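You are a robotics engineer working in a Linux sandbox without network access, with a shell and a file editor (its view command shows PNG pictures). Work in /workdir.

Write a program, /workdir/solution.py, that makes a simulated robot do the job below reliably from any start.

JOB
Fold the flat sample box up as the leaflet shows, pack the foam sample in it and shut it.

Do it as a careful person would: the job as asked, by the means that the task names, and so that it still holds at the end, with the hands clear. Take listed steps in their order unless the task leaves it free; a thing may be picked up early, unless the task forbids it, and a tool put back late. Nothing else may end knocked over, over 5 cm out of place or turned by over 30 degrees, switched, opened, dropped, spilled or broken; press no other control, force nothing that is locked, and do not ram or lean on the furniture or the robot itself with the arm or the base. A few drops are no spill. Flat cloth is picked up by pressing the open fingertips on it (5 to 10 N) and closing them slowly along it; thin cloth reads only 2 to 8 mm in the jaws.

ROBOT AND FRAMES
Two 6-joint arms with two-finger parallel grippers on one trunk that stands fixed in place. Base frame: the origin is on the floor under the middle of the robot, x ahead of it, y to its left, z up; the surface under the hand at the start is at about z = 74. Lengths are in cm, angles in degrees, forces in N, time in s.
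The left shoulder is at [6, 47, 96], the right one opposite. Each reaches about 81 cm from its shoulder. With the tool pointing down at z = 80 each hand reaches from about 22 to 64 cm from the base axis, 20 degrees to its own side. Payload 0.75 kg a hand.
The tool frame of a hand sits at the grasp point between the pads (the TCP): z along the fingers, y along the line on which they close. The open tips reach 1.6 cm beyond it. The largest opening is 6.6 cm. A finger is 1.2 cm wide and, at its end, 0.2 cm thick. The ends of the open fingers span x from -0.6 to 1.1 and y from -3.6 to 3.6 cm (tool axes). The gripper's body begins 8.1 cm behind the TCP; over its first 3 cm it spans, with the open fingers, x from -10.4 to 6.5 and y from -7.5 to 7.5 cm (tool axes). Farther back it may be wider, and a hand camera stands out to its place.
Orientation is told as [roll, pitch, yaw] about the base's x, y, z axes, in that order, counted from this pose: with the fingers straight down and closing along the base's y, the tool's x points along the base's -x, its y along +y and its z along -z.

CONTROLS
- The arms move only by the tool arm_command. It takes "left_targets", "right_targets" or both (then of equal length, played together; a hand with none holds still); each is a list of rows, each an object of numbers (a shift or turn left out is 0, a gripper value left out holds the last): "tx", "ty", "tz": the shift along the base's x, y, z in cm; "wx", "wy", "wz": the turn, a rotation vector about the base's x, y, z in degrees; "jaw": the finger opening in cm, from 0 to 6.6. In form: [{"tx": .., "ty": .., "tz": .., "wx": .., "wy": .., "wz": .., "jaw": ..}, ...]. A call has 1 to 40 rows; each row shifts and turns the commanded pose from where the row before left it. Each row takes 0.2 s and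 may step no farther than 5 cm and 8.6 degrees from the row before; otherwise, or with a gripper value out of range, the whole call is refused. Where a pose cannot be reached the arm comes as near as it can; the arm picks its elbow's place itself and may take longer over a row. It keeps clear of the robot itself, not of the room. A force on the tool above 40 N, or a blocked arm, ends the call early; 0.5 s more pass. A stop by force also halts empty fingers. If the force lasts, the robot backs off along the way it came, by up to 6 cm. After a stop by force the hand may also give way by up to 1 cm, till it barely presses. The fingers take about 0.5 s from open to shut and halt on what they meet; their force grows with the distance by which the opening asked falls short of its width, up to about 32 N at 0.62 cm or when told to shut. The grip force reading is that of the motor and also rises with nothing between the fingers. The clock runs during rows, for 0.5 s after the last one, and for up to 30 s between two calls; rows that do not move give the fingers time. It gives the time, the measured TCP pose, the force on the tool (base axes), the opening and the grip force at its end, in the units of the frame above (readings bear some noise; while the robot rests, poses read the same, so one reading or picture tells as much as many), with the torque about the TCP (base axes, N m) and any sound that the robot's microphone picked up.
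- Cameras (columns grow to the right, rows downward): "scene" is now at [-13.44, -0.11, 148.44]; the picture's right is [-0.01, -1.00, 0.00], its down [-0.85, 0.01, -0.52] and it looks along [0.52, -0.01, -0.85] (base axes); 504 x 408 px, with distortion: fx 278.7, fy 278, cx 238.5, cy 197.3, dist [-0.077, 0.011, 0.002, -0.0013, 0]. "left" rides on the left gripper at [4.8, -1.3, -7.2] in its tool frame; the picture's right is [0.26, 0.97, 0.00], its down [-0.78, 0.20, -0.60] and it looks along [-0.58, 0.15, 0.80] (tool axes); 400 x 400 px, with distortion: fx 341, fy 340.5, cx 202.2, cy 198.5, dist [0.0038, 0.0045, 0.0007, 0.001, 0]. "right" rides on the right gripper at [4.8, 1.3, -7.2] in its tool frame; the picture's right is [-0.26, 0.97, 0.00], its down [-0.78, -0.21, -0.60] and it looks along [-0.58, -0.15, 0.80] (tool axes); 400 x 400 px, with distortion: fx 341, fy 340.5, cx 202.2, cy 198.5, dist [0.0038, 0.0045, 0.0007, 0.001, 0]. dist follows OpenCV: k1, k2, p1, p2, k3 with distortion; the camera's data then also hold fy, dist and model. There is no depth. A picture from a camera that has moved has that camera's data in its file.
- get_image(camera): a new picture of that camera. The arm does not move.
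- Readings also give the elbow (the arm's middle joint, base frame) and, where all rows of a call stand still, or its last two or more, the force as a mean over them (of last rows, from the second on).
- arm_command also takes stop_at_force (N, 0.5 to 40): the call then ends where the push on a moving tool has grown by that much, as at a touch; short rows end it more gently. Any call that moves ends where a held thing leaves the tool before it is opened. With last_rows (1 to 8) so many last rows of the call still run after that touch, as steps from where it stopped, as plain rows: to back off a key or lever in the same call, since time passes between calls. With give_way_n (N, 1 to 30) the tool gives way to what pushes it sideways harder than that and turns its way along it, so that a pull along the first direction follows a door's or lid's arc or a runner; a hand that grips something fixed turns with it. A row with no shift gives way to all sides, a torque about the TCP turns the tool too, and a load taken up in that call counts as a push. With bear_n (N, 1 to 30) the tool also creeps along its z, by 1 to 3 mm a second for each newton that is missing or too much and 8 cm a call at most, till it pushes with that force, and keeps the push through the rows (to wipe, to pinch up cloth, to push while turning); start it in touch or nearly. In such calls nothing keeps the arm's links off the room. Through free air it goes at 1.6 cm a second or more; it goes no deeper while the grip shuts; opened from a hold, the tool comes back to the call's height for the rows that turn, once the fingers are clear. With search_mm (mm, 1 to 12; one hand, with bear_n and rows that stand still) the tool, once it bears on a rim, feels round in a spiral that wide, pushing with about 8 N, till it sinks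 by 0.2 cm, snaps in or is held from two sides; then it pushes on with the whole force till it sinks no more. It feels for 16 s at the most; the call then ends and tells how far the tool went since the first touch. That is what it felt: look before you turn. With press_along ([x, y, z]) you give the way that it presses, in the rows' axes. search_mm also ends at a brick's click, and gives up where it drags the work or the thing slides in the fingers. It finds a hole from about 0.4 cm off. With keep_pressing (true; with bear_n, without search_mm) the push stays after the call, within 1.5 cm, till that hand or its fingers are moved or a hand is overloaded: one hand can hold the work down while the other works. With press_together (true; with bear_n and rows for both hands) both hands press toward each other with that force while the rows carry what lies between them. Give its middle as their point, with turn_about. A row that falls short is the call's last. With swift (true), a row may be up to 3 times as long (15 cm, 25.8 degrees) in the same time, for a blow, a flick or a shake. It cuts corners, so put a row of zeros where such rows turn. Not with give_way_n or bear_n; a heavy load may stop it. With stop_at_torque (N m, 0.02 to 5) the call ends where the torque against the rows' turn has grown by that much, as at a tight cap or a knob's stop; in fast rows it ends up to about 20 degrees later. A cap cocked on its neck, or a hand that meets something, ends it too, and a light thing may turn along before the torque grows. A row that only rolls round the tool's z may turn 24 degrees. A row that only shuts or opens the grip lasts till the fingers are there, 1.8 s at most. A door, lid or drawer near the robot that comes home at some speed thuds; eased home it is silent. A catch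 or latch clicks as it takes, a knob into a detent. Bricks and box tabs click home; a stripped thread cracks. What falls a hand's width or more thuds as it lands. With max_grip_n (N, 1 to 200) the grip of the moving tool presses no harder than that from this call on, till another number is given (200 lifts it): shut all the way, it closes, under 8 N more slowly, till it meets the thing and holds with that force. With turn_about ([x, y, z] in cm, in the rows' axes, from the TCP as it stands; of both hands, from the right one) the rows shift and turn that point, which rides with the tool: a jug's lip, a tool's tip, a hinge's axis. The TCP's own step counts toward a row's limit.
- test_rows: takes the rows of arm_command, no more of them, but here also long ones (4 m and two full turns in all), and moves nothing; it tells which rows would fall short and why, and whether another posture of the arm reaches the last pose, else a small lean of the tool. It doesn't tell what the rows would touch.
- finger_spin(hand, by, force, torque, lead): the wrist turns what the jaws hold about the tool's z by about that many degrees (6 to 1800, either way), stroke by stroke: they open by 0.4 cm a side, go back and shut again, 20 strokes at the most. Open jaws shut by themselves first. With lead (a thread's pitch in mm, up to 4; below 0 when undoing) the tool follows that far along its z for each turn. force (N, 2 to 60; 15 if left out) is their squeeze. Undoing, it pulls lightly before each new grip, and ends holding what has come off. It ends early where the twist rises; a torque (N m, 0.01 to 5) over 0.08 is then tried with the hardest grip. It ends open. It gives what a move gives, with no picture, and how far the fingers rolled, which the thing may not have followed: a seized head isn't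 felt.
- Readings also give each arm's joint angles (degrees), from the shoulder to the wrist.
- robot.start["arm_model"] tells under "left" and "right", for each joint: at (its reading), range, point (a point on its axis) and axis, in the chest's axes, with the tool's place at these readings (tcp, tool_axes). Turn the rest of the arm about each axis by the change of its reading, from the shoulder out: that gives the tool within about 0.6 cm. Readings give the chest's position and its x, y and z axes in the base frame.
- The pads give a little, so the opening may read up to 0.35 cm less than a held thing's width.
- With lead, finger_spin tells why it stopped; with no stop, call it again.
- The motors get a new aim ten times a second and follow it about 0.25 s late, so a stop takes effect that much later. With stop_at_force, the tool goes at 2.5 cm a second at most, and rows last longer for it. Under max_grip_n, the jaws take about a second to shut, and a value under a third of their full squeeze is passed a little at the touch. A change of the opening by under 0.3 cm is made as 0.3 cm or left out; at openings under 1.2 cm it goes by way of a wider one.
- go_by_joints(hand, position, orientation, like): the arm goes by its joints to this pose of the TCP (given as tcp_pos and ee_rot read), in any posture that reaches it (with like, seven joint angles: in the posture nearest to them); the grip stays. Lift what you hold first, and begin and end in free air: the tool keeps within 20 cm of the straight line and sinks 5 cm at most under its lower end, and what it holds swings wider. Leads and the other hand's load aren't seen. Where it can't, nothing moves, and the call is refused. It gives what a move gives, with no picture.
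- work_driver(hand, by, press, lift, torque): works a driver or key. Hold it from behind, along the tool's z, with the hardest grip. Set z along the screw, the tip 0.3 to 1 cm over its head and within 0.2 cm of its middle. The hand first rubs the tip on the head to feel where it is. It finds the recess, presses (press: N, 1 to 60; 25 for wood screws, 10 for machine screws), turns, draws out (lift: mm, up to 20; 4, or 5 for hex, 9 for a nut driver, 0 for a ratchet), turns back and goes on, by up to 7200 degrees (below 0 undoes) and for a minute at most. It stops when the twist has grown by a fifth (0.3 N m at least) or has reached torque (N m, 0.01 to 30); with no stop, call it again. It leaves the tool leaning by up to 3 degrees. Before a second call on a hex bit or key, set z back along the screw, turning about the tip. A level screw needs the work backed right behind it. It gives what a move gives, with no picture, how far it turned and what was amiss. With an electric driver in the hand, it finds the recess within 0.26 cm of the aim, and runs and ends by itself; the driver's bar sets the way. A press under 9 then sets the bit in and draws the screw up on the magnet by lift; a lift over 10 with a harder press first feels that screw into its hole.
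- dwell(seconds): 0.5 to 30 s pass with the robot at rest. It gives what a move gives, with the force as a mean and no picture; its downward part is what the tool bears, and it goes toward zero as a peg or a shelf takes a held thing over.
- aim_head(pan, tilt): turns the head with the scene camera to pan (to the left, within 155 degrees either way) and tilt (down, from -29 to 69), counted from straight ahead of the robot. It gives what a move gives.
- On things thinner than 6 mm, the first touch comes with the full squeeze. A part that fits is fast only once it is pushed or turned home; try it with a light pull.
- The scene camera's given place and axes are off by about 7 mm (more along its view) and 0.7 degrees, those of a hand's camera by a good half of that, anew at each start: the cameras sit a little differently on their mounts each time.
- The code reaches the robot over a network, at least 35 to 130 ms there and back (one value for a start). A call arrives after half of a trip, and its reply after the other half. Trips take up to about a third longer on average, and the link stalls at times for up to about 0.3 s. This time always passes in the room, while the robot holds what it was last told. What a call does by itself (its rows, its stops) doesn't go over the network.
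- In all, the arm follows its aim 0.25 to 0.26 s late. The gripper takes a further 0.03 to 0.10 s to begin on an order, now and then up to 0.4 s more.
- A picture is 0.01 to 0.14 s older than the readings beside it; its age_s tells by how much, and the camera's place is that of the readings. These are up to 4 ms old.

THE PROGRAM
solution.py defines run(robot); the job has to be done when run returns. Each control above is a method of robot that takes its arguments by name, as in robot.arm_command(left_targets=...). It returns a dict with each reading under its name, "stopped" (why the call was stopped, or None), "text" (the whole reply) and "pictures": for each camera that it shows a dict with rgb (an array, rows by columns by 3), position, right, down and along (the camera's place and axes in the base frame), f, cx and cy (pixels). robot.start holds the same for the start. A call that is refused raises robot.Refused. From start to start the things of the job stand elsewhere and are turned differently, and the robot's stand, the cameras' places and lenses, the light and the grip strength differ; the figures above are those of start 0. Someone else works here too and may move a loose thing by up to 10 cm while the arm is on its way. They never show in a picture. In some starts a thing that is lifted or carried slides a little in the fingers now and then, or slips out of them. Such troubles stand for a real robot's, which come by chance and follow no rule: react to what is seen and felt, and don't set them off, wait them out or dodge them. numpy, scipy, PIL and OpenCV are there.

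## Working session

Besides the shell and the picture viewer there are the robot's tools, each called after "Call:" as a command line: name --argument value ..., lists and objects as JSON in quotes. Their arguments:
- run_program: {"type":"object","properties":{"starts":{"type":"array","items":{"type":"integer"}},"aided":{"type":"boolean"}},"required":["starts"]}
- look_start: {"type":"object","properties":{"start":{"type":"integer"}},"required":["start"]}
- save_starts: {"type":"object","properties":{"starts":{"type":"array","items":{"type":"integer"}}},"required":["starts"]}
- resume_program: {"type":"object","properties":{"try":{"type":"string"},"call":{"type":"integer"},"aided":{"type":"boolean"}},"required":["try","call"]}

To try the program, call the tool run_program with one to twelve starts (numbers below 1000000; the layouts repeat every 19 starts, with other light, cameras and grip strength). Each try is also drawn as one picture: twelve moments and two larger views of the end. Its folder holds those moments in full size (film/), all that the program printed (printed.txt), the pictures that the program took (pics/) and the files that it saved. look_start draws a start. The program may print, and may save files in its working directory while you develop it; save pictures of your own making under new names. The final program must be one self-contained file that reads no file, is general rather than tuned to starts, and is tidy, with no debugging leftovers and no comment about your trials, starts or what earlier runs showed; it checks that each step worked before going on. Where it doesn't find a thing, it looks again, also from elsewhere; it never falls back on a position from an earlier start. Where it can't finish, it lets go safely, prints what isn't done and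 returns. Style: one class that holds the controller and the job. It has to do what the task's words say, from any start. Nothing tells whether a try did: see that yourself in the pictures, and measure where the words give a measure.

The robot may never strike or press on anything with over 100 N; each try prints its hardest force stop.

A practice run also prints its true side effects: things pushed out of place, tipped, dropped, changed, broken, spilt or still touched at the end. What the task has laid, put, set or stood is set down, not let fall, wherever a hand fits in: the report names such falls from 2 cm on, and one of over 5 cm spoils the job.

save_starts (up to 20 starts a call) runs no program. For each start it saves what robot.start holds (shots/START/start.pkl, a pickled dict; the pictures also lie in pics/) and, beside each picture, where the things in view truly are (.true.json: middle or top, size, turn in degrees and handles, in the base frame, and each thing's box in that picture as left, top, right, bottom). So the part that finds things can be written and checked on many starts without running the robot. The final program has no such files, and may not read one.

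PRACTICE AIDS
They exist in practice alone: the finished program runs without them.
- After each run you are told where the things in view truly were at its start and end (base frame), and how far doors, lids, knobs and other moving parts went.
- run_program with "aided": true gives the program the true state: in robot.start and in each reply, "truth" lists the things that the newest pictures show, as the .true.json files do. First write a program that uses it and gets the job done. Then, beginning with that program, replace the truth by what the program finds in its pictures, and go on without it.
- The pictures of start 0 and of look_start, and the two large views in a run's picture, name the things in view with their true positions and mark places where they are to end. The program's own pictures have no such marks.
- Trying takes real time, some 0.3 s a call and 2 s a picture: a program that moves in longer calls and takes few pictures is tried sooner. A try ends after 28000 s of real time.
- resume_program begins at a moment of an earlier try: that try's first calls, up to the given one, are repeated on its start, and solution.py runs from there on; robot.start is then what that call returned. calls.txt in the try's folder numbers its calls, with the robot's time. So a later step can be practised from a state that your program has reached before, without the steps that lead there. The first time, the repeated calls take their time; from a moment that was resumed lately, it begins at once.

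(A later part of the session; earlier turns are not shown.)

```bash
cd /workdir; cat src/d_hand.py
```

```text
    # ------------------------------------------------------------------ ways: lists of (pose, jaw) in the box's frame

    def crease(self, name, along, folds=None):
        """A frame on this panel's crease: x leads on from its parent, z is the way it folds."""
        parent, at, way, _ = PANELS[name]
        at = (at[0], along) if way[0] else (along, at[1])
        T = pose((*at, CARD / 2), (0, 0, np.degrees(np.arctan2(way[1], way[0]))))
        return self.panel_poses(np.eye(4), {**self.fold, **(folds or {})})[parent] @ T

    @staticmethod
    def stance(at, point, across, jaw=OPEN, finger=0):
        """(pose, jaw) with the tool pointing this way and its jaws closing along across.

        With finger 0 the spot midway between the fingertips is at the given place; with 1 or -1
        the inner edge of the fingertip on that side of across.
        """
        y = unit(across)
        z = unit(point - y * (y @ point))
        T = np.eye(4)
        T[:3, :3] = np.transpose([np.cross(y, z), y, z])
        T[:3, 3] = np.asarray(at, float) - T[:3, :3] @ (TIP + [0, finger * jaw / 2, 0])
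        return T, jaw

    def chisel(self, u, z, tilt=5, lean=0, jaw=OPEN):
        """In a crease's frame: the outer finger's tip at (u, z), its face sloping outward by tilt."""
        point = (-sin(tilt) * cos(lean), -sin(lean), -cos(tilt) * cos(lean))
        return self.stance((u, 0, z + 0.48 * abs(sin(lean))), point, (cos(tilt), 0, -sin(tilt)), jaw, 1)

    def holding_way(self, h, at, height=CARD, lean=32):
        """Both fingertips come down on this spot, with the tool leaning to its own side."""
        point = (0, -SIGN[h] * sin(lean), -cos(lean))
        return [self.stance((*at, height + 0.48 * sin(lean) + z), point, (1, 0, 0)) for z in (max(8 - height, 4), 1, 0)]

    def pinching_way(self, h, wall, along, heights=(8, 2.3), jaw=4):
        """The jaws come down astride a standing wall."""
        if wall == 'front':
            return [self.stance((along, -8.8, z), (0, 0, -1), (0, -1, 0), jaw) for z in heights]
        x = PANELS[wall][1][0] * (1 + 0.24 * cos(self.fold[wall]))
        return [self.stance((x, along, z), (0, -SIGN[h] * sin(20), -cos(20)), (1, 0, 0), jaw) for z in heights]

    def prying_way(self, name, along, bite=0.9):
        """A fingertip comes down beside a flat panel's edge, bears on it, takes it up in an arc and leaves it."""
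        length, table = WIDTH[name], -CARD / 2
        spots = [(length + 0.8, z) for z in (7, 0.6, table)] + [(length - bite, table)]
        spots += [((length - bite) * cos(a), table + length * sin(a)) for a in (8, 16, 24, 32, 40)]
        return within(self.crease(name, along), [self.chisel(*p) for p in spots + [(length + 0.8, spots[-1][1])]])

    def sweeping_way(self, h, name, along, angles):
        """The outer finger's face takes a side by its edge through these angles, then its tip pushes it over."""
        length, lean, way = WIDTH[name], 20 * SIGN[h] * PANELS[name][2][0], []
        for a in angles:
            if a <= 90:
                u, z = length * cos(a) - sin(5) - 0.3 * cos(a), max(length * sin(a) - 1.1, 0.1)
            else:
                u, z = (length - 1.1) * cos(a) + CARD / 2, (length - 1.1) * sin(a) - cos(a) * CARD / 2
            way.append(self.chisel(u, z, 5 * np.clip((130 - a) / 40, 0, 1), lean * np.clip((a - 30) / 60, 0, 1)))
        return within(self.crease(name, along), way)

    def rolling_way(self, name, angles, jaw=0, depth=1.7, folds=None):
        """The jaws straddle the end of an ear or a wing and go round its crease with it."""
        parent, at, way, outline = PANELS[name]
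        along = 29.3 if 'wing' in name else np.sign(at[0]) * 14.64
        inward = np.mean(outline, 0) - ((at[0], along) if way[0] else (along, at[1]))
        down = np.sign(way[0] * inward[1] - way[1] * inward[0])
        frame = self.crease(name, along, folds if 'wing' in name else {parent: 88})
        grip, _ = self.stance((3.5, down * depth, 0), (0, down, 0), (0, 0, 1))
        return [(frame @ pose(turn=(0, -a, 0)) @ grip, jaw) for a in angles]

    @staticmethod
    def inner_spot(front, inner, reach):
        """In the front crease's frame: a spot on the outer face of the inner wall, at these folds."""
        return (5.25 * heading(front) + 0.5 * heading(front + 0.3 * inner) + reach * heading(front + inner)
                + CARD / 2 * heading(front + inner - 90))[::2]

    def lifting_way(self):
        """A finger slips under the inner wall, which stands ajar, lifts the front wall by it and draws back."""
        spots = [(12, 5), (11.8, 0.65), (9.6, 0.65)]
        spots += [self.inner_spot(*folds, 3.7) for folds in ((0, 18), (10, 28), (20, 36), (35, 44), (50, 50),
                                                             (65, 55), (80, 60), (50, 45))]
        return within(self.crease('front', PINCH), [self.chisel(*p, 50) for p in spots + [(12, 8)]])

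    def tucking_way(self):
        """One finger backs the front wall while the other takes the inner wall over its top and down inside."""
        def stance(spot, tilt, jaw):
            return self.chisel(*(spot + jaw * heading(-tilt)[::2]), tilt, 0, jaw)

        way = [stance(self.inner_spot(front, inner, 4.6), 55, 6.4)
               for front, inner in ((35, 20), (43, 21), (62, 23), (80, 26), (87, 36), (89, 50), (88, 62))]
        for front, inner, reach, spare in ((85, 74, 4.5, 0), (83, 88, 4.4, 0), (81, 72, 4.4, 0.3), (82, 86, 4.1, 0.3),
                                           (83, 98, 3.9, 0.3), (84, 110, 3.8, 0.3), (86, 125, 3.8, 0.3),
                                           (87, 140, 3.6, 0.3), (88, 155, 3.5, 0.3)):
            spot = self.inner_spot(front, inner, reach)
            u, z = spot - 3.5 * heading(front)[::2] - (CARD / 2, 0)
            T, jaw = stance(spot, max(0, np.degrees(np.arctan2(z, -u))), np.hypot(u, max(z, 0)))
            way.append((T, min(OPEN, jaw + spare)))
        return within(self.crease('front', PINCH), way) + self.pinching_way('right', 'front', PINCH, [2.4], 0.9)

    def latching_way(self, y=-8.5):
        """One fingertip of the left hand comes down on the top of the doubled wall, near its end."""
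        point, across = np.array([sin(4), -sin(24), -cos(24)]), (cos(4), 0, sin(4))
        return [self.stance((-7.5, y, z), point, across, 3.5, 1) for z in (9, 6.6, 5.5)]

    def flap_way(self, states, jaw=0, reach=1.5):
        """The jaws on the lid's flap, for each of these folds of (back wall, lid, flap)."""
        return within(self.crease('back', 0), [
            self.stance(5.15 * heading(back) + 17.15 * heading(back + lid) + reach * heading(back + lid + flap),
                        -heading(back + lid + flap), heading(back + lid + flap - 90), jaw) for back, lid, flap in states])

    def raising_way(self):
        """A finger waits at the flap's end and goes under it; the jaws grip it and take the lid up and back."""
        way = within(self.crease('back', 0), [self.chisel(u, z, 50) for u, z in ((28, 5), (28, 0.65), (23.5, 0.65))])
        return way + self.flap_way([(5, 3, 32)], 3) + self.flap_way(
            [(5, 3, 32), (30, 10, 10), (60, 10, 5), (80, 8, 2), (92, 3, 0), (75, 3, 2), (55, 3, 5)])

    def pushing_way(self, states):
        """The fingertips on the lid's outer face, for each of these (back wall, lid, reach along it, gap to it)."""
        way = []
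        for back, lid, reach, gap in states:
            spot = 5.15 * heading(back) + reach * heading(back + lid) + gap * heading(back + lid - 90)
            lean = np.interp(back + lid, (20, 40, 80, 120), (50, 55, 55, 45))
            way.append(self.stance(spot + 0.3 * heading(150 - lean), -heading(90 - lean), (0, 1, 0), 3))
        return within(self.crease('back', 0), way)

    def closing_way(self, back, lid):
        """The left hand catches the lid from beneath, stands it up and tilts it over the tray."""
        states = [(back, lid, 21, 0), (back, lid, 19.3, 3), (back, lid, 15.8, 1.8)]
        states += [s for s in ((35, 0, 15.5, 0), (50, 0, 15.3, 0), (70, 0, 13.8, 0), (80, 0, 8.8, 0), (90, 10, 8, 0),
                               (90, 30, 8, 0)) if s[0] + s[1] > back + lid + 5]
        return self.pushing_way(states + [(90, 45, 8, 0), (90, 58, 8, 0), (90, 64, 10, 0), (90, 67, 11, 0)])

    def nudging_way(self, spots):
        """The right hand's fingertips at these (y, z) by the front wall, to push the flap in over it."""
        return [self.stance((0, y, z), (0, sin(45), -cos(45)), (1, 0, 0)) for y, z in spots]

    def foam_way(self, heights, jaw=OPEN):
        """In the foam's frame: the jaws across its width."""
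        return [self.stance((0, 0, z), (0, 0, -1), (0, 1, 0), jaw) for z in heights]

    # ------------------------------------------------------------------ handling

    def placed(self, h, way, frame=None):
        """A way as one in the room, with the hand's fingers swapped if so chosen."""
        swap = pose((2 * TIP[0], 0, 0), (0, 0, 180)) if self.flip[h] else np.eye(4)
        return [((self.box if frame is None else frame) @ T @ swap, jaw) for T, jaw in way]

    def joints(self, h, way, frame=None):
        return self.ik(h, [T for T, _ in self.placed(h, way, frame)])

    def merit(self, h, way, frame=None, then=(), other=None):
        """How much room this way leaves, to itself and then to the other hand's ways; the fingers' better order is chosen."""
        merits = [-np.inf]
        for self.flip[h] in (0, 1):
            q = self.joints(h, way, frame)
            merit = self.leeway(h, q) / 3
            if merit > max(merits):
                merit = min(merit, self.room(h, q, max(jaw for _, jaw in way), other))
            for theirs in then:
                if merit > max(merits):
                    merit = min(merit, self.merit(OTHER[h], theirs, frame, other=q[-1]))
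            merits.append(merit)
        self.flip[h] = int(np.argmax(merits[1:]))
        return max(merits)

    def approach(self, h, way, frame=None, then=()):
        """Travels to the start of a way."""
        if self.merit(h, way, frame, then) < 0:
            raise Stuck(f'the {h} hand has no room')
        self.travel(h, self.joints(h, way[:1], frame)[0], way[0][1])

    def go(self, h, way, step=1.5, frame=None, **options):
        self.move(h, self.placed(h, way, frame), step, **options)

    def look(self, free=None, hand=None):
        """Looks where the box is and how the free folds (name: range) stand."""
        for _ in range(2):
            views = [self.snap(camera) for camera in ('scene', hand) if camera]
            good, bad = self.track(views, free or {})
            if good > 60 and bad < 0.35 * good:
                return views[0]
        raise Stuck('the box does not look as it should')

    def check_place(self):
        """Looks again, with a hand about to touch the box, whether it still lies where it did."""
        before = place_of(self.box)
        self.look()
        if np.abs((place_of(self.box) - before) / (2, 2, 6)).max() > 1:
            raise Stuck('the box has moved')

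    def hold(self, h, way, then=(), push=1.4):
        """Holds the box down along a holding way."""
        self.approach(h, way, then=then)
        self.check_place()
        self.go(h, way[:2], 2.5)
        self.settle(h)
        self.pressing[h] = 0
        self.go(h, way[2:3], 0.6)
        self.pressing[h] = push
        self.play(h, [(self.goal[h], OPEN)])

    def pinch(self, h, way, then=()):
        """Takes hold of a wall along a pinching way."""
        self.approach(h, way, then=then)
        self.check_place()
        self.go(h, way[:2])
        self.settle(h)
        self.go(h, [(way[1][0], 0)])

    def lift_off(self, h, by=7):
        """Lets go and draws the hand straight up."""
        self.pressing.pop(h, None)
        T, jaw = self.fk(h, self.goal[h]), max(self.jaw[h], 3)
        self.move(h, [(T, jaw), (pose((0, 0, by)) @ T, jaw)], 2.5, max_grip_n=200)

    def go_home(self, *hands):
        for h in hands or HANDS:
            if np.abs(self.goal[h] - self.home(h)).max() > 5:
                self.travel(h, self.home(h))

    def pry(self, h, name, along, enough):
        """Lifts a panel that lies on the table by pressing a fingertip on its edge, until it stays ajar."""
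        for bite, aside in itertools.islice(itertools.cycle(zip((0.9, 0.75, 1.1), (0, 1.2, -1.2))), 9):
            if self.fold[name] >= enough:
                break
            way = self.prying_way(name, along + aside, bite)
            self.go(h, way[1:2])
            self.settle(h)
            self.pressing[h] = 0.4
            self.go(h, way[2:4], 0.5)
            del self.pressing[h]
            self.go(h, way[4:-1], 0.19)
            self.go(h, way[-1:])
            self.fold[name] = 8
            self.look({name: (0, 40)}, h)
        if self.fold[name] < enough:
            raise Stuck(f'the {name} wall does not come up')

    def roll(self, h, name, over, seconds):
        """Bends an ear or a wing over so far that it springs back to stand square."""
        start = self.fold[name]
        clear = self.rolling_way(name, [start], 3.5, -7 if 'wing' in name else -3)
        self.approach(h, clear + self.rolling_way(name, np.linspace(start, over, 8)))
        self.go(h, self.rolling_way(name, [start], 3.5))
        self.settle(h)
        self.go(h, self.rolling_way(name, [start]))
        self.go(h, self.rolling_way(name, np.linspace(start, over, 16)))
        self.dwell(seconds)
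        self.fold[name] = 0.55 * over
        self.go(h, self.rolling_way(name, np.linspace(over, 90, 7)) + self.rolling_way(name, [90], 2.7)
                + self.rolling_way(name, [90], 2.7, -7 if 'wing' in name else -3))

    # ------------------------------------------------------------------ making room

    def rate(self, place, tasks, shape):
        """How much room the box's shape and these tasks (hand, way, the other hand's ways) have at this place."""
        box = level(place)
        points = carry(box, shape)
        raised = points[:, 2] > TABLE + 4
        worst = min(self.leaflet_gap(points).min() + 1, (points[raised, 0] - PLATFORM[0]).min(initial=99) + 1,
                    self.on_table(carry(box, np.c_[PANELS['floor'][3], [0] * 4])).min(), AMPLE)
        for h, way, then in tasks:
            worst = min(worst, self.merit(h, way, box, then, other=False))
        return worst

    def best_place(self, tasks, seeds, turning=True):
        """The place near one of these seeds that suits the tasks best, for how far off it is; and its rating."""
        here, shape = place_of(self.box), self.edge_points(np.eye(4), self.fold)[0][::3]
        free = 3 if turning else 2

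        def score(x):
            place = np.r_[x, here[free:]]
            return self.rate(place, tasks, shape) - 0.015 * np.linalg.norm((place - here) * (1, 1, 0.4))

        seed = max((np.array(seed, float)[:free] for seed in seeds), key=score)
        value, x = climb(score, seed, (2.5, 5, 8)[:free], 3)
        return np.r_[x, here[free:]], value

    def arrange(self, options):
        """Brings the box where one of these options (key: tasks) has room, clears the foam away and gives its key."""
        for _ in range(5):
            here, shape = place_of(self.box), self.edge_points(np.eye(4), self.fold)[0][::3]
            ratings = {key: self.rate(here, tasks, shape) for key, tasks in options.items()}
            key, place = max(ratings, key=ratings.get), here
            if ratings[key] < ENOUGH:
                turning = bool(self.standing_walls())
                seeds = [here, *itertools.product((30, 34, 38), (2, 10), (-3, 12, 30) if turning else here[2:])]
                starts = {k: max((self.rate(seed, tasks, shape), i) for i, seed in enumerate(seeds))
                          for k, tasks in options.items()}
                found = {k: self.best_place(options[k], [seeds[starts[k][1]]], turning)
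                         for k in sorted(starts, key=starts.get)[-3:]}
                best = max(found, key=lambda k: found[k][1])
                if found[best][1] > ratings[key] + 0.4:
                    key, place = best, found[best][0]
            if self.foam is not None and self.foam_gap(self.foam, self.zone(place, options[key])) < 1:
                self.park_foam(np.r_[self.zone(place, options[key]), self.later_zone()])
            elif place is not here:
                self.drag(place)
            elif ratings[key] > 0.3:
                return key
            else:
                break
        raise Stuck('there is no room to work')

    def standing_walls(self):
        return [wall for wall in ('far side', 'near side', 'front') if self.fold[wall] > 72]

    def drag(self, place):
        """Slides the box to or toward this place: by a wall that stands, or else by pressing on it."""
        here, back = place_of(self.box), inverse(self.box)
        grips = [(h, self.pinching_way(h, wall, along)) for h in HANDS for wall in self.standing_walls()
                 for along in (0, 4 * SIGN[h]) if wall != 'front' or h == 'right']
        grips = grips or [(h, self.holding_way(h, (0, y))) for h in HANDS for y in (7, 0)]
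        for share in (1, 0.7, 0.4):
            stations = [back @ level(here + f * share * (place - here)) for f in (0.25, 0.5, 0.75, 1)]
            ways = [(h, way + [(B @ way[-1][0], 0 if len(way) == 2 else OPEN) for B in stations]
                     + within(stations[-1], way[:1])) for h, way in grips]
            merits = [self.merit(h, way) for h, way in ways]
            if max(merits) > 1.5:
                break
        h, way = ways[int(np.argmax(merits))]
        (self.pinch if self.standing_walls() else self.hold)(h, way)
        self.go(h, way[-5:-1], 1)
        self.box = self.box @ stations[-1]
        self.lift_off(h)
        self.go_home()
        self.take_stock()

    def zone(self, place, tasks):
        """Discs (x, y, radius) that the box sweeps on its way to this place and the hands in these tasks."""
        here, shape = place_of(self.box), self.edge_points(np.eye(4), self.fold)[0][::3]
        discs = [np.c_[carry(level(here + f * (place - here)), shape)[:, :2], np.zeros(len(shape))]
                 for f in np.linspace(0, 1, 7)]
        for h, way, then in tasks:
            for hand, each in [(h, way)] + [(OTHER[h], theirs) for theirs in then]:
                self.merit(hand, each, level(place), other=False)
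                centres, radii = self.balls(hand, self.joints(hand, each, level(place)), OPEN)
                radii = np.broadcast_to(radii, centres.shape[:2])
                low = centres[..., 2] - radii < TABLE + FOAM[2] + 1
                discs.append(np.c_[centres[low][:, :2], radii[low]])
        return np.concatenate(discs)

    @staticmethod
    def foam_gap(foam, discs):
        local = (discs[:, :2] - foam[:2, 3]) @ foam[:2, :2]
        return (np.linalg.norm(np.maximum(np.abs(local) - np.divide(FOAM[:2], 2), 0), axis=1) - discs[:, 2]).min()

    def later_zone(self):
        """The zone that the front wall will take up where it is best folded."""
        tasks = self.front_tasks()
        return self.zone(self.best_place(tasks, [(36, 3, -3), (36, 10, 15)])[0], tasks)

    def park_foam(self, zone):
        """Sets the foam down where it is out of this zone."""
        corners, spots = np.c_[rectangle(FOAM[0], FOAM[1] + 3), [0] * 4], []
        for place in itertools.product(range(26, 66, 3), range(-50, 20, 3), range(0, 360, 45)):
            foam = level(place)
            room = min(self.on_table(carry(foam, corners)).min() + 2, self.leaflet_gap(carry(foam, corners)).min())
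            if room > 2:
                spots.append((min(room, self.foam_gap(foam, zone), 4) - 0.02 * np.linalg.norm(foam[:3] - self.foam[:3]), place))
        self.carry_foam([level(place) for room, place in sorted(spots, reverse=True) if room > 0.5], 0)

    def carry_foam(self, targets, floor):
        """Picks the foam up and sets it down, at this height, at the first of these poses that a hand can reach."""
        down = self.foam_way((8, 0.6))
        for target, h in itertools.product(targets, HANDS[::-1]):
            shift = inverse(self.foam) @ target @ pose((0, 0, floor))
            if self.merit(h, down + within(shift, down), self.foam) > 2:
                break
        else:
            raise Stuck('no hand can carry the foam')
        self.travel(h, self.joints(h, down[:1], self.foam)[0], OPEN)
        seen = self.fit_foam(self.snap(h), self.foam) if self.foam_stayed() else None
        if seen is None:
            raise Stuck('the foam is not where it was')
        self.foam = seen @ pose(turn=(0, 0, 180 * ((inverse(self.foam) @ seen)[0, 0] < 0)))
        self.go(h, self.foam_way([4.2]), frame=self.foam)
        self.settle(h)
        self.go(h, down[1:], 1, self.foam)
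        self.go(h, self.foam_way([0.6], 0), frame=self.foam, max_grip_n=4)
        self.dwell(1.5)
        if self.reading[f'{h}_opening'] < 2.5:
            raise Stuck('the jaws missed the foam')
        start, self.foam = self.foam, None
        self.carrying.add(h)
        height = 0.6 + self.clearance(start, target)
        self.go(h, self.foam_way([height], 0), frame=start)
        ends = [self.joints(h, self.foam_way([height]), frame)[0] for frame in (start, target)]
        turn = (ends[1] - ends[0])[5] * -SIGN[h] * -1 + (ends[1] - ends[0])[0] * -SIGN[h]
        for f in np.linspace(0, 1, 4)[1:]:
            there = level(place_of(start) + f * np.r_[(target - start)[:2, 3], turn])
            self.go(h, self.foam_way([height], 0), 2.5, there)
        self.go(h, self.foam_way([0.6 + floor], 0), frame=target)
        self.settle(h)
        self.carrying.clear()
        self.go(h, self.foam_way([0.6 + floor]), frame=target, max_grip_n=200)
        self.go(h, self.foam_way([9]), frame=target)
        self.foam = target
        self.go_home()
        self.take_stock()

    def clearance(self, start, target):
        """How high the foam has to be lifted to pass over the box between these poses."""
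        points = self.edge_points(self.box, self.fold)[0]
        path = np.linspace(start[:2, 3], target[:2, 3], 20)
        near = np.linalg.norm(points[:, None, :2] - path, axis=-1).min(1) < 8
        return points[near, 2].max(initial=TABLE) - TABLE + 1.5

    def foam_stayed(self):
        """Looks whether the foam is still there; a hand that hides it leaves the answer to its own camera."""
        seen = self.find_foam(self.snap('scene'))
        return seen is None or np.linalg.norm((seen - self.foam)[:3, 3]) < 2
```

```bash
cd /workdir; cat src/e_job.py src/z_run.py
```

```text
    # ------------------------------------------------------------------ the job

    def search(self, find):
        """Gives what a finder makes of the scene view, with the head turned elsewhere if need be."""
        for pan, tilt in ((0, 56), (0, 56), (-25, 56), (25, 56), (0, 42)):
            self.aim_head(pan, tilt)
            found = find(self.snap('scene'))
            if found is not None:
                break
        self.aim_head(0, 56)
        return found

    def aim_head(self, pan, tilt):
        if self.head != (pan, tilt):
            self.head = pan, tilt
            self.note(self.robot.aim_head(pan=pan, tilt=tilt))

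    def take_stock(self, free=None):
        """Looks, with the hands out of the way, at the box and the foam."""
        view = self.look(free)
        self.foam = self.find_foam(view)
        if self.foam is None and not self.packed:
            self.foam = self.search(self.find_foam)

    def get_ready(self):
        """Finds everything and learns, from the flat card, how the hands and cameras truly stand."""
        for h in HANDS:
            self.play(h, [(p, OPEN) for p in self.sweep([self.goal[h], self.home(h)])])
        self.box = None
        self.box = self.search(self.find_box)
        if self.box is None:
            raise Stuck('the flat box is not to be seen')
        view, place = self.snap('scene'), 1 + max((s[1] for s in self.sightings), default=0)
        if not self.add_sighting(view, place):
            raise Stuck('the flat box is not seen well')
        self.calibrate()
        for h in HANDS:
            if sum(s[0]['name'] == h for s in self.sightings) >= 5:
                continue
            self.table, self.leaflet = self.find_table(view)
            self.take_stock()
            before, known = place_of(self.box), len(self.sightings)
            self.survey(h, place, 7)
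            self.go_home()
            self.refine([view], {}, 0.7, [])
            before = place_of(self.box)
            self.look()
            if np.abs((place_of(self.box) - before) / (0.4, 0.4, 1.5)).max() > 1:
                del self.sightings[known:]
                raise Stuck('the box has moved')
            if len(self.sightings) < known + 3:
                raise Stuck(f'the {h} hand does not see the box well')
        self.table, self.leaflet = self.find_table(view)

    def raise_sides(self):
        while True:
            self.take_stock({name: (0, 110) for name in SIDES})
            left = [name for name in SIDES if self.fold[name] < 78]
            if not left:
                return
            options = {}
            for name, h, along, spot in itertools.product(left, HANDS, (4.5, 0), (5, 12)):
                way = self.prying_way(name, SIGN[h] * along)[::3] + self.sweeping_way(h, name, SIGN[h] * along, (60, 90, 125, 160))
                options[name, h, SIGN[h] * along, spot] = [(OTHER[h], self.holding_way(OTHER[h], (0, -SIGN[h] * spot)), [way])]
            key = self.arrange(options)
            self.hold(*options[key][0])
            self.raise_side(*key[:3], options[key][0][2][0])
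            self.lift_off(OTHER[key[1]])
            self.go_home(key[1], OTHER[key[1]])

    def raise_side(self, name, h, along, whole_way):
        self.approach(h, whole_way)
        self.look()
        self.pry(h, name, along, 8)
        start, length = self.fold[name], WIDTH[name]
        frame = self.crease(name, along)
        self.go(h, within(frame, [self.chisel(length + 0.8, max(0.1, length * sin(start) - 1.1))]))
        self.go(h, self.sweeping_way(h, name, along, [*np.linspace(start, 90, 6), 110, 130, 145, 160]), 0.8)
        self.dwell(4)
        self.fold[name] = 86
        back = self.sweeping_way(h, name, along, (145, 130, 110, 80, 60))
        self.go(h, back + [(pose((0, 0, 4.5)) @ back[-1][0], OPEN)])
        self.look({name: (0, 110)})
        if self.fold[name] < 40:
            raise Stuck(f'the {name} slipped from the finger')

    def ear_tasks(self, pair):
        h = 'left' if pair == 'back' else 'right'
        ways = [self.rolling_way(f'{end} {pair} ear', [0], 3.5, -3) + self.rolling_way(f'{end} {pair} ear', range(0, 161, 32))
                for end in ('near', 'far')]
        return [(OTHER[h], self.holding_way(OTHER[h], (0, -4 if pair == 'back' else 1)), ways)]

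    def fold_ears(self):
        for pair in ('back', 'front'):
            free = {f'{end} {pair} ear': (-10, 110) for end in ('near', 'far')}
            self.take_stock(free)
            if min(self.fold[name] for name in free) > 70:
                continue
            tasks = self.ear_tasks(pair)
            self.arrange({pair: tasks})
            holder = tasks[0][0]
            self.hold(*tasks[0])
            for name in free:
                if self.fold[name] <= 70:
                    self.look()
                    self.roll(OTHER[holder], name, 158, 2)
            self.go_home(OTHER[holder])
            self.lift_off(holder)
            self.go_home()
            self.look(free)
            if min(self.fold[name] for name in free) <= 70:
                raise Stuck(f'a {pair} ear is not in')

    def front_tasks(self):
        tuck = self.tucking_way()
        return [('left', self.holding_way('left', (0, 1)), [self.prying_way('inner', 0)[::3], self.lifting_way()[::2] + tuck[::2]]),
                ('right', tuck[::4], [self.latching_way()])]

    def fold_front(self):
        free = {'front': (0, 100), 'inner': (0, 130)}
        self.take_stock(free)
        if self.fold['front'] > 75:
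            return
        tasks = self.front_tasks()
        self.arrange({'front': tasks})
        self.hold(*tasks[0])
        if self.fold['front'] < 25:
            if self.fold['inner'] < 12:
                self.approach('right', self.prying_way('inner', 0))
                self.look()
                self.pry('right', 'inner', 0, 12)
                self.go('right', self.prying_way('inner', 0)[:1])
            way = self.lifting_way()
            self.approach('right', way + self.tucking_way())
            self.go('right', way[1:2])
            self.settle('right')
            self.go('right', way[2:], 0.7)
            self.fold.update(front=43, inner=20)
            self.look(free)
            if self.fold['front'] < 25:
                raise Stuck('the front wall did not come up')
        else:
            self.approach('right', self.lifting_way()[-1:] + self.tucking_way())
        self.tuck_inner_wall()
        self.latch()
        self.go_home()
        self.look({'front': (30, 100), 'inner': (60, 100)})
        if self.fold['front'] < 75:
            self.fold.update(top=12, inner=70)
            raise Stuck('the tabs did not click home')
        self.fold.update(front=90, top=90, inner=90)

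    def tuck_inner_wall(self):
        way = self.tucking_way()
        self.go('right', way[:1])
        self.go('right', way[1:9], 0.7)
        self.fold.update(front=51, top=8, inner=70)
        self.pressing['right'] = 0
        for step in way[9:]:
            self.go('right', [step], 0.7, max_grip_n=7)
        self.go('right', [(way[-1][0], 0)], max_grip_n=12)
        self.lift_off('left')
        if self.reading['right_opening'] > 1.2:
            self.dwell(1.5)
        if not 0.3 < self.reading['right_opening'] < 1.2:
            raise Stuck('the inner wall did not go down')

    def latch(self):
        """The left hand presses on the wall's top while the right hand's jaws draw the inner wall down into its slots."""
        held, self.clicks = self.box, 0
        self.fold.update(front=90, top=55, inner=125)
        self.look()
        way = self.latching_way()
        self.approach('left', way)
        self.go('left', way[1:2])
        self.settle('left')
        for self.pressing['left'] in (0.5, 2.5, 4):
            self.go('left', way[2:], 0.5)
        for z in (1.9, 1.3, 0.7, 0.1, -0.5):
            if self.clicks < 2:
                self.go('right', self.pinching_way('right', 'front', PINCH, [z], 0), 0.3, held)
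        self.fold.update(top=90, inner=90)
        self.lift_off('left')
        self.go('right', self.pinching_way('right', 'front', PINCH, [1.6], 3), max_grip_n=200)
        self.lift_off('right')

    def lid_tasks(self):
        folds = {'back': 24, 'lid': -3}
        wings = [self.rolling_way(name, [0], 3.5, -7, folds) + self.rolling_way(name, range(0, 171, 34), folds=folds)
                 for name in WINGS]
        flap = self.flap_way([(22, 0, a) for a in (0, 60, 124)], 0, 2.2) + self.flap_way([(22, 0, 70)], 3, 8)
        return [('right', self.pinching_way('right', 'front', 0), [self.raising_way(), *wings, flap])]

    def prepare_lid(self):
        """Bends the back wall up, then the lid's wings and its flap in."""
        free = {'back': (0, 70), 'lid': (-15, 30), 'flap': (-30, 100), **{name: (0, 110) for name in WINGS}}
        self.take_stock(free)
        tasks = self.lid_tasks()
        self.arrange({'lid': tasks})
        self.pinch(*tasks[0])
        if self.fold['back'] + self.fold['lid'] < 12:
            self.raise_back()
            self.look(free)
            if self.fold['back'] + self.fold['lid'] < 12:
                raise Stuck('the back wall did not come up')
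        for name in WINGS:
            for over in (168, 172, 175):
                if self.fold[name] + 2.5 * np.sign(PANELS[name][1][0]) < 86:
                    self.roll('left', name, over, 4)
                    self.look(free)
            if self.fold[name] < 78:
                raise Stuck(f'the {name} does not stand')
        if self.fold['flap'] < 52:
            self.bend_flap()
            self.look(free)
        self.go_home('left')
        self.lift_off('right')
        self.go_home()
        if self.fold['flap'] < 52:
            raise Stuck('the flap is not bent in')

    def raise_back(self):
        """The right hand tips the tray, so that the left can get under the flap and take the lid up by it."""
        way, grip = self.raising_way(), self.pinching_way('right', 'front', 0, [2.3], 0)
        self.approach('left', way)
        self.go('left', way[1:2])
        self.settle('left')
        self.go('right', within(pose((0, -9.1, 0), (15, 0, 0)) @ pose((0, 9.1, 0)), grip))
        self.go('left', way[2:3])
        self.go('right', grip)
        self.go('left', way[3:4])
        self.go('left', way[4:5])
        self.go('left', way[5:-2])
        self.dwell(2)
        self.fold.update(back=23, lid=3, flap=3)
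        self.go('left', way[-2:] + self.flap_way([(55, 3, 5)], 4) + self.flap_way([(55, 3, 5)], 4, 8))

    def bend_flap(self):
        back, lid, flap = (self.fold[name] for name in ('back', 'lid', 'flap'))
        start, turn = [(back, lid, flap + 10)], [(back + lid, 0, a) for a in (40, 70, 100, 124) if a > flap + 20]
        self.approach('left', self.flap_way(start, 4, 8) + self.flap_way(start + turn, 0, 2.2))
        self.go('left', self.flap_way(start, 4, 2.2))
        self.settle('left')
        self.go('left', self.flap_way(start, 0, 2.2))
        self.go('left', self.flap_way(turn, 0, 2.2))
        self.dwell(2)
        self.fold['flap'] = 67
        end = [(back + lid, 0, 70)]
        self.go('left', self.flap_way([(back + lid, 0, 100)] + end, 0, 2.2) + self.flap_way(end, 3, 2.2)
                + self.flap_way(end, 3, 8))

    def foam_is_in(self):
        """Whether the foam lies on the floor, clear of where the wings and the flap come down."""
        corners = np.c_[rectangle(*FOAM[:2]), [0] * 4]
        return self.foam is not None and (np.abs(carry(inverse(self.box) @ self.foam, corners))[:, :2] < (8.3, 6)).all()

    def pack_foam(self):
        self.take_stock({'back': (0, 70), 'lid': (-15, 30)})
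        if self.foam is None:
            raise Stuck('the foam is not to be seen')
        if not self.foam_is_in():
            self.carry_foam([self.box @ pose((0, 0.3, 0), (0, 0, yaw)) for yaw in (0, 180, 90, 270)], CARD)
        if not self.foam_is_in():
            raise Stuck('the foam does not lie in the box')
        self.packed = True

    def shut_lid(self):
        free = {'back': (0, 100), 'lid': (-15, 100)}
        self.look(free)
        self.foam = None
        if self.is_shut():
            return
        press = self.holding_way('right', (0, -8.3), 5.26, 45)
        way = self.closing_way(self.fold['back'], self.fold['lid'])
        nudge = self.nudging_way([(-9, 7), (-12, 8.5), (-7.4, 8.5), (-7.5, 7), (-12, 7)])
        home = self.pushing_way([(90, 74, 11, 0), (90, 79, 11, 0), (90, 84, 12, 0), (90, 91, 12, 0)])
        self.arrange({'shut': [('right', press + nudge[:3], [way + home])]})
        self.approach('right', press + nudge[:3], then=[way + home])
        self.hold('right', press + nudge[:3], [way + home])
        self.approach('left', way + home)
        self.go('left', way[1:-4])
        self.go('left', way[-4:-2], 1)
        self.fold.update(back=90, lid=57)
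        self.look(free)
        if self.fold['back'] < 80 or self.fold['lid'] < 47:
            raise Stuck('the wings do not go in')
        self.go('left', way[-2:], 1)
        del self.pressing['right']
        self.go('right', nudge[:2])
        self.go('right', nudge[2:3], 0.7)
        self.go('left', home[:1], 1)
        self.go('right', nudge[3:4], 0.7)
        self.go('left', home[1:2], 1)
        self.go('right', nudge[4:], 0.7)
        self.go('left', home[2:], 1)
        self.fold.update(back=90, lid=90, flap=90)
        self.lift_off('left')
        self.lift_off('right', 4)
        self.go_home()
        self.look(free)
        if not self.is_shut():
            raise Stuck('the lid does not stay shut')

    def is_shut(self):
        return self.fold['back'] > 80 and self.fold['back'] + self.fold['lid'] > 174

    def let_go(self):
        """Opens both hands and draws them back, each first along its own fingers."""
        self.carrying.clear()
        for h in sorted(HANDS, key=lambda h: h in self.pressing):
            self.pressing.pop(h, None)
            for rise in (0, 3):
                try:
                    T, jaw = self.tool(h), min(OPEN, max(self.reading[f'{h}_opening'] + 1.5, 3))
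                    if T[2, 3] < TABLE + 25:
                        self.move(h, [(T, jaw), (pose((0, 0, 1.5 + rise)) @ T @ pose((0, 0, rise - 6)), jaw)], max_grip_n=200)
                    self.go_home(h)
                    break
                except Stuck:
                    continue

    def run(self):
        steps = [('finding the things', self.get_ready), ('raising the sides', self.raise_sides),
                 ('folding the ears in', self.fold_ears), ('folding the front wall', self.fold_front),
                 ('bending the back wall, wings and flap', self.prepare_lid), ('packing the foam', self.pack_foam),
                 ('shutting the lid', self.shut_lid)]
        for i, (name, step) in enumerate(steps):
            for _ in range(5):
                try:
                    step()
                    break
                except Stuck as trouble:
                    print(f'While {name}: {trouble}.')
                    self.let_go()
            else:
                print('Not done: ' + ', '.join(name for name, _ in steps[i:]) + '.')
                return
        print('The box is folded, packed and shut.')


def run(robot):
    BoxPacker(robot).run()
```

```bash
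cd /workdir; cat dev/off.py dev/pics.py dev/mont.py; cat dev/x20.py; cat dev/lib.py
```

```text
import sys,pickle,glob,types,numpy as np
np.set_printoptions(precision=1,suppress=True,linewidth=220)
src=''.join(open(f).read() for f in sorted(glob.glob('/workdir/src/[a-y]_*.py')))
exec(compile(src,'src','exec'),globals())
def mk(n=4):
    class R: start=pickle.load(open(f'/workdir/shots/{n}/start.pkl','rb'))
    b=BoxPacker(R)
    for h in HANDS: b.goal[h]=b.home(h)
    return b
def fmap(b,f,xs=range(27,43,2),ys=range(-12,17,4),yaws=(-10,0,10,20,30)):
    print('      '+'   '.join(f'yaw {w:3d} y={ys[0]}..{ys[-1]}'.ljust(3*len(ys)) for w in yaws))
    for x in xs:
        row=[]
        for w in yaws:
            s=''
            for y in ys:
                b.box=pose((x,y,TABLE),(0,0,w))
                for h in HANDS: b.goal[h]=b.home(h)
                m=f(); s+='  .' if m<0 else f'{min(m,9):3.0f}'
            row.append(s)
        print(f'x={x:3d}',' | '.join(row))
def held(b,h,at):
    way=b.holding_way(h,at); m=b.merit(h,b.box,way); b.goal[h]=b.ik(h,b.placed(h,b.box,way)[-1][0]); return m
exec(open('/workdir/dev/off.py').read())
import json,os
from PIL import Image
def allviews(cams=('scene',)):
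    out=[]
    for n in list(range(19))+list(range(100,140)):
        b=mk(n)
        for c in cams:
            v=dict(b.robot.start['pictures'][c],name=c)
            if c in HANDS: v['q']=b.q[c].copy(); v['jaw']=OPEN
            T={}
            for cc in ('scene','left','right'):
                T.update({t['name'].replace('flat sample box ',''):t for t in json.load(open(f'/workdir/shots/{n}/pics/000_{cc}.true.json'))['things']})
            out.append((n,b,v,T))
    return out
def homeviews():
    out=[]
    for f in sorted(glob.glob('/workdir/runs/060*/log.pkl')):
        l=pickle.load(open(f,'rb'))[0]; n=int(f[-10:-8]); b=mk(n%19)
        T={t['name'].replace('flat sample box ',''):t for cc in ('scene','left','right') for t in json.load(open(f'/workdir/shots/{n%19}/pics/000_{cc}.true.json'))['things']}
        out.append((n,b,l['view'],T))
    return out
def tbox(T): t=T['flat sample box']; return pose((*t['centre'][:2],TABLE),(0,0,t['yaw']))
def show(ims,n=4,f='/tmp/a.png'):
    H=max(i.shape[0] for i in ims); W=max(i.shape[1] for i in ims)
    ims=[np.pad(i if i.ndim==3 else np.dstack([i]*3),((0,H-i.shape[0]),(0,W-i.shape[1]),(0,0))) for i in ims]
    ims+= [ims[0]*0]*(-len(ims)%n)
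    Image.fromarray(np.vstack([np.hstack(ims[i:i+n]) for i in range(0,len(ims),n)]).astype(np.uint8)).save(f)
LAY={}
for f in glob.glob('/workdir/shots/*/pics/*.true.json'):
    LAY.setdefault(int(f.split('/')[3])%19,{}).update({t['name']:t for t in json.load(open(f))['things']})
for f in glob.glob('/workdir/runs/060*/log.pkl'):
    LAY[int(f[-10:-8])%19].update(pickle.load(open(f,'rb'))[0]['T'])
def truths(n):
    T=LAY[n%19]; L=T.get('leaflet for the sample box'); f=T['foam sample']
    return tbox(T), L and level((*L['centre'][:2],L['yaw']+90))@pose((-9.65,0,0)), level((*f['centre'][:2],f['yaw']))
pl=lambda T:np.r_[T[:2,3],turn_of(T)[2]] if T is not None else np.full(3,np.nan)
def dpl(A,B):
    d=pl(A)-pl(B); d[2]=(d[2]+180)%360-180; return d
def draw(b,im,v,eye,P,c,k=1):
    P=np.concatenate([np.linspace(a,b,20) for a,b in zip(P,np.roll(P,-1,0))])
    for p in b.project(v,eye,P):
        if np.isfinite(p).all(): cv2.circle(im,tuple(np.int32(p)),k,c,-1)
def overlay(b,v,eye,box,fold,k=5,spread=.35,raw=False):
    P=b.edge_points(box,fold)[0]; px=b.project(v,eye,P); w=np.zeros(len(P)); i,_,lk=b.profiles(v,eye,box,fold,(-spread,0,spread)); w[i]=lk.max(1)
    lo=np.maximum(np.nanmin(px,0)-10,0).astype(int); hi=(np.nanmax(px,0)+10).astype(int)
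    im=cv2.resize(v['rgb'][lo[1]:hi[1],lo[0]:hi[0]],None,fx=k,fy=k,interpolation=cv2.INTER_CUBIC)
    if not raw:
      for p,e in zip(px,w):
        if e!=0 and np.isfinite(p).all(): cv2.circle(im,tuple(np.int32((p-lo+.5)*k)),1 if k<5 else 2,(0,0,255) if e>.15 else (255,0,0) if e<-.15 else (255,255,0),-1)
    return im
import sys,glob
from PIL import Image, ImageDraw
def mont(fs,out='/tmp/a.png',cols=5,sz=400):
    ims=[Image.open(f).convert('RGB') for f in fs]
    ims=[i.resize((sz,int(sz*i.height/i.width)),Image.LANCZOS) for i in ims]
    h=max(i.height for i in ims); rows=(len(ims)+cols-1)//cols
    W=Image.new('RGB',(sz*min(cols,len(ims)),h*rows))
    for k,(f,i) in enumerate(zip(fs,ims)):
        ImageDraw.Draw(i).text((3,3),f.split('/')[-1][:-4],fill=(255,255,0)); W.paste(i,((k%cols)*sz,(k//cols)*h))
    W.save(out)
if __name__=='__main__':
    mont(sys.argv[3:],cols=int(sys.argv[1]),sz=int(sys.argv[2]))
def main(d):
    for h in HANDS: d.play(h,[(p,OPEN) for p in d.sweep([d.goal[h],d.home(h)])])
    d.note(d.robot.aim_head(pan=0,tilt=56))
    v=d.snap('scene'); d.log[-1]['T']=d.T; d.box=d.find_flat(v); d.p(d.box[:2,3],turn_of(d.box)); d.p(d.add_sighting(v,0))
def ear(d,h,name,over,hold=5):
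    d.cheat(); side=name.split()[0]+' side'; d.fold[side]=87
    F=d.crease(name,14.64*(1 if 'far' in name else -1)); down=-np.sign(F[2,1]); a=d.fold[name]
    W=lambda *k,**kw:d.ear_way(down,*k,**kw)
    way=W([a],3,-3)+W(np.arange(0,over+1,20)); d.p(name,'merit',d.merit(h,F,way))
    d.approach(h,F,way); d.go(h,F,W([a],3)); d.settle(h); d.go(h,F,W([a])); d.brief('start',h)
    d.go(h,F,W(np.linspace(a,90,9))); d.brief(' ',h); d.go(h,F,W(np.linspace(90,over,8))); d.brief(' ',h)
    d.dwell(hold); d.brief('held',h); d.go(h,F,W(np.linspace(over,90,7))+W([90],2.5)+W([90],2.5,-3)); d.brief('free',h)
def drag(d,h,x,y,B):
    up=np.array([0,-SIGN[h]*sin(20),-cos(20)])
    P=lambda z,j:d.stance((x,y,z),up,(1,0,0),j)
    d.approach(h,d.box,[P(8,4),P(2.5,4)])
    d.go(h,d.box,[P(2.5,4)]); d.settle(h); d.go(h,d.box,[P(2.5,0)]); d.brief('pinch',h)
    d.go(h,B,[P(2.6,0)],1); d.settle(h); d.go(h,B,[P(2.6,4),P(8,4)]); d.snap('scene'); d.brief('dragged',h); d.cheat()
def e(a): return np.array([cos(a),sin(a)])
def spot(a,f,r=3.7): return 5.25*e(a)+.5*e(a+f*.3)+r*e(a+f)+CARD/2*e(a+f-90)
def snd(d):
    l=[l for l in d.reading['text'].split('\n') if 'sound' in l or 'hear' in l or 'click' in l]
    if l: d.p(l)

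def foam(d,F,P,h='right'):
    G=lambda z,j:d.stance((0,0,z),np.array([0,0,-1.]),(0,1,0),j)
    d.approach(h,F,[G(7,OPEN),G(1,OPEN)]); d.go(h,F,[G(4,OPEN)]); d.settle(h); d.go(h,F,[G(.6,OPEN)],1); d.brief("at",h); d.go(h,F,[G(.6,0)],max_grip_n=4); d.dwell(1.5); d.brief("shut",h); d.go(h,F,[G(8,0)]); d.brief('up',h)
    P=max((P@pose(turn=(0,0,a)) for a in (0,90,180,270)),key=lambda P:d.leeway(h,d.ik(h,[T for T,_ in d.placed(h,P,[G(8,0),G(.8,0)])])))
    d.travel(h,d.ik(h,d.placed(h,P,[G(9,0)])[0][0]))
    d.go(h,P,[G(.8,0)]); d.settle(h); d.brief("set",h); d.go(h,P,[G(.8,OPEN)],max_grip_n=200); d.go(h,P,[G(9,OPEN)]); d.foam=P
def over(d,h,name,y,top,hold):
    L=5.16; lean=20*SIGN[h]*(1 if 'far' in name else -1); d.cheat(); F=d.crease(name,y)
    way=[d.chisel(3,8,0,lean)]+d.sweep_way(L,(70,90,110,130,150,top),lean)
    d.approach(h,F,way); d.go(h,F,way[1:],.8); d.brief('over',h); d.dwell(hold); d.brief('held',h)
    d.go(h,F,d.sweep_way(L,(150,130,110,80,60),lean)+[d.chisel(3,8,0,lean)],1.5); d.brief('free',h)
def snd(d):
    l=[l for l in d.reading['text'].split('truth')[0].split('\n') if l and not l.startswith(('left','right','chest','head','clock'))]
    if l: d.p(l)
def E(a): return np.array([cos(a),0,sin(a)])
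def corner(bk,l): return 5.15*E(bk)+17.15*E(bk+l)
def fgrip(d,bk,l,f,r=1.5,j=0):
    A=bk+l+f; return d.stance(corner(bk,l)+r*E(A),-E(A),E(A-90),j)
def wall(d,j,z=2.2,x=0,l=0): return d.stance((x,-8.8,z+.48*sin(l)),np.array([sin(l),0,-cos(l)]),(0,-1,0),j)
def tipped(a): return pose((0,-9.1,0),(a,0,0))@pose((0,9.1,0))
```

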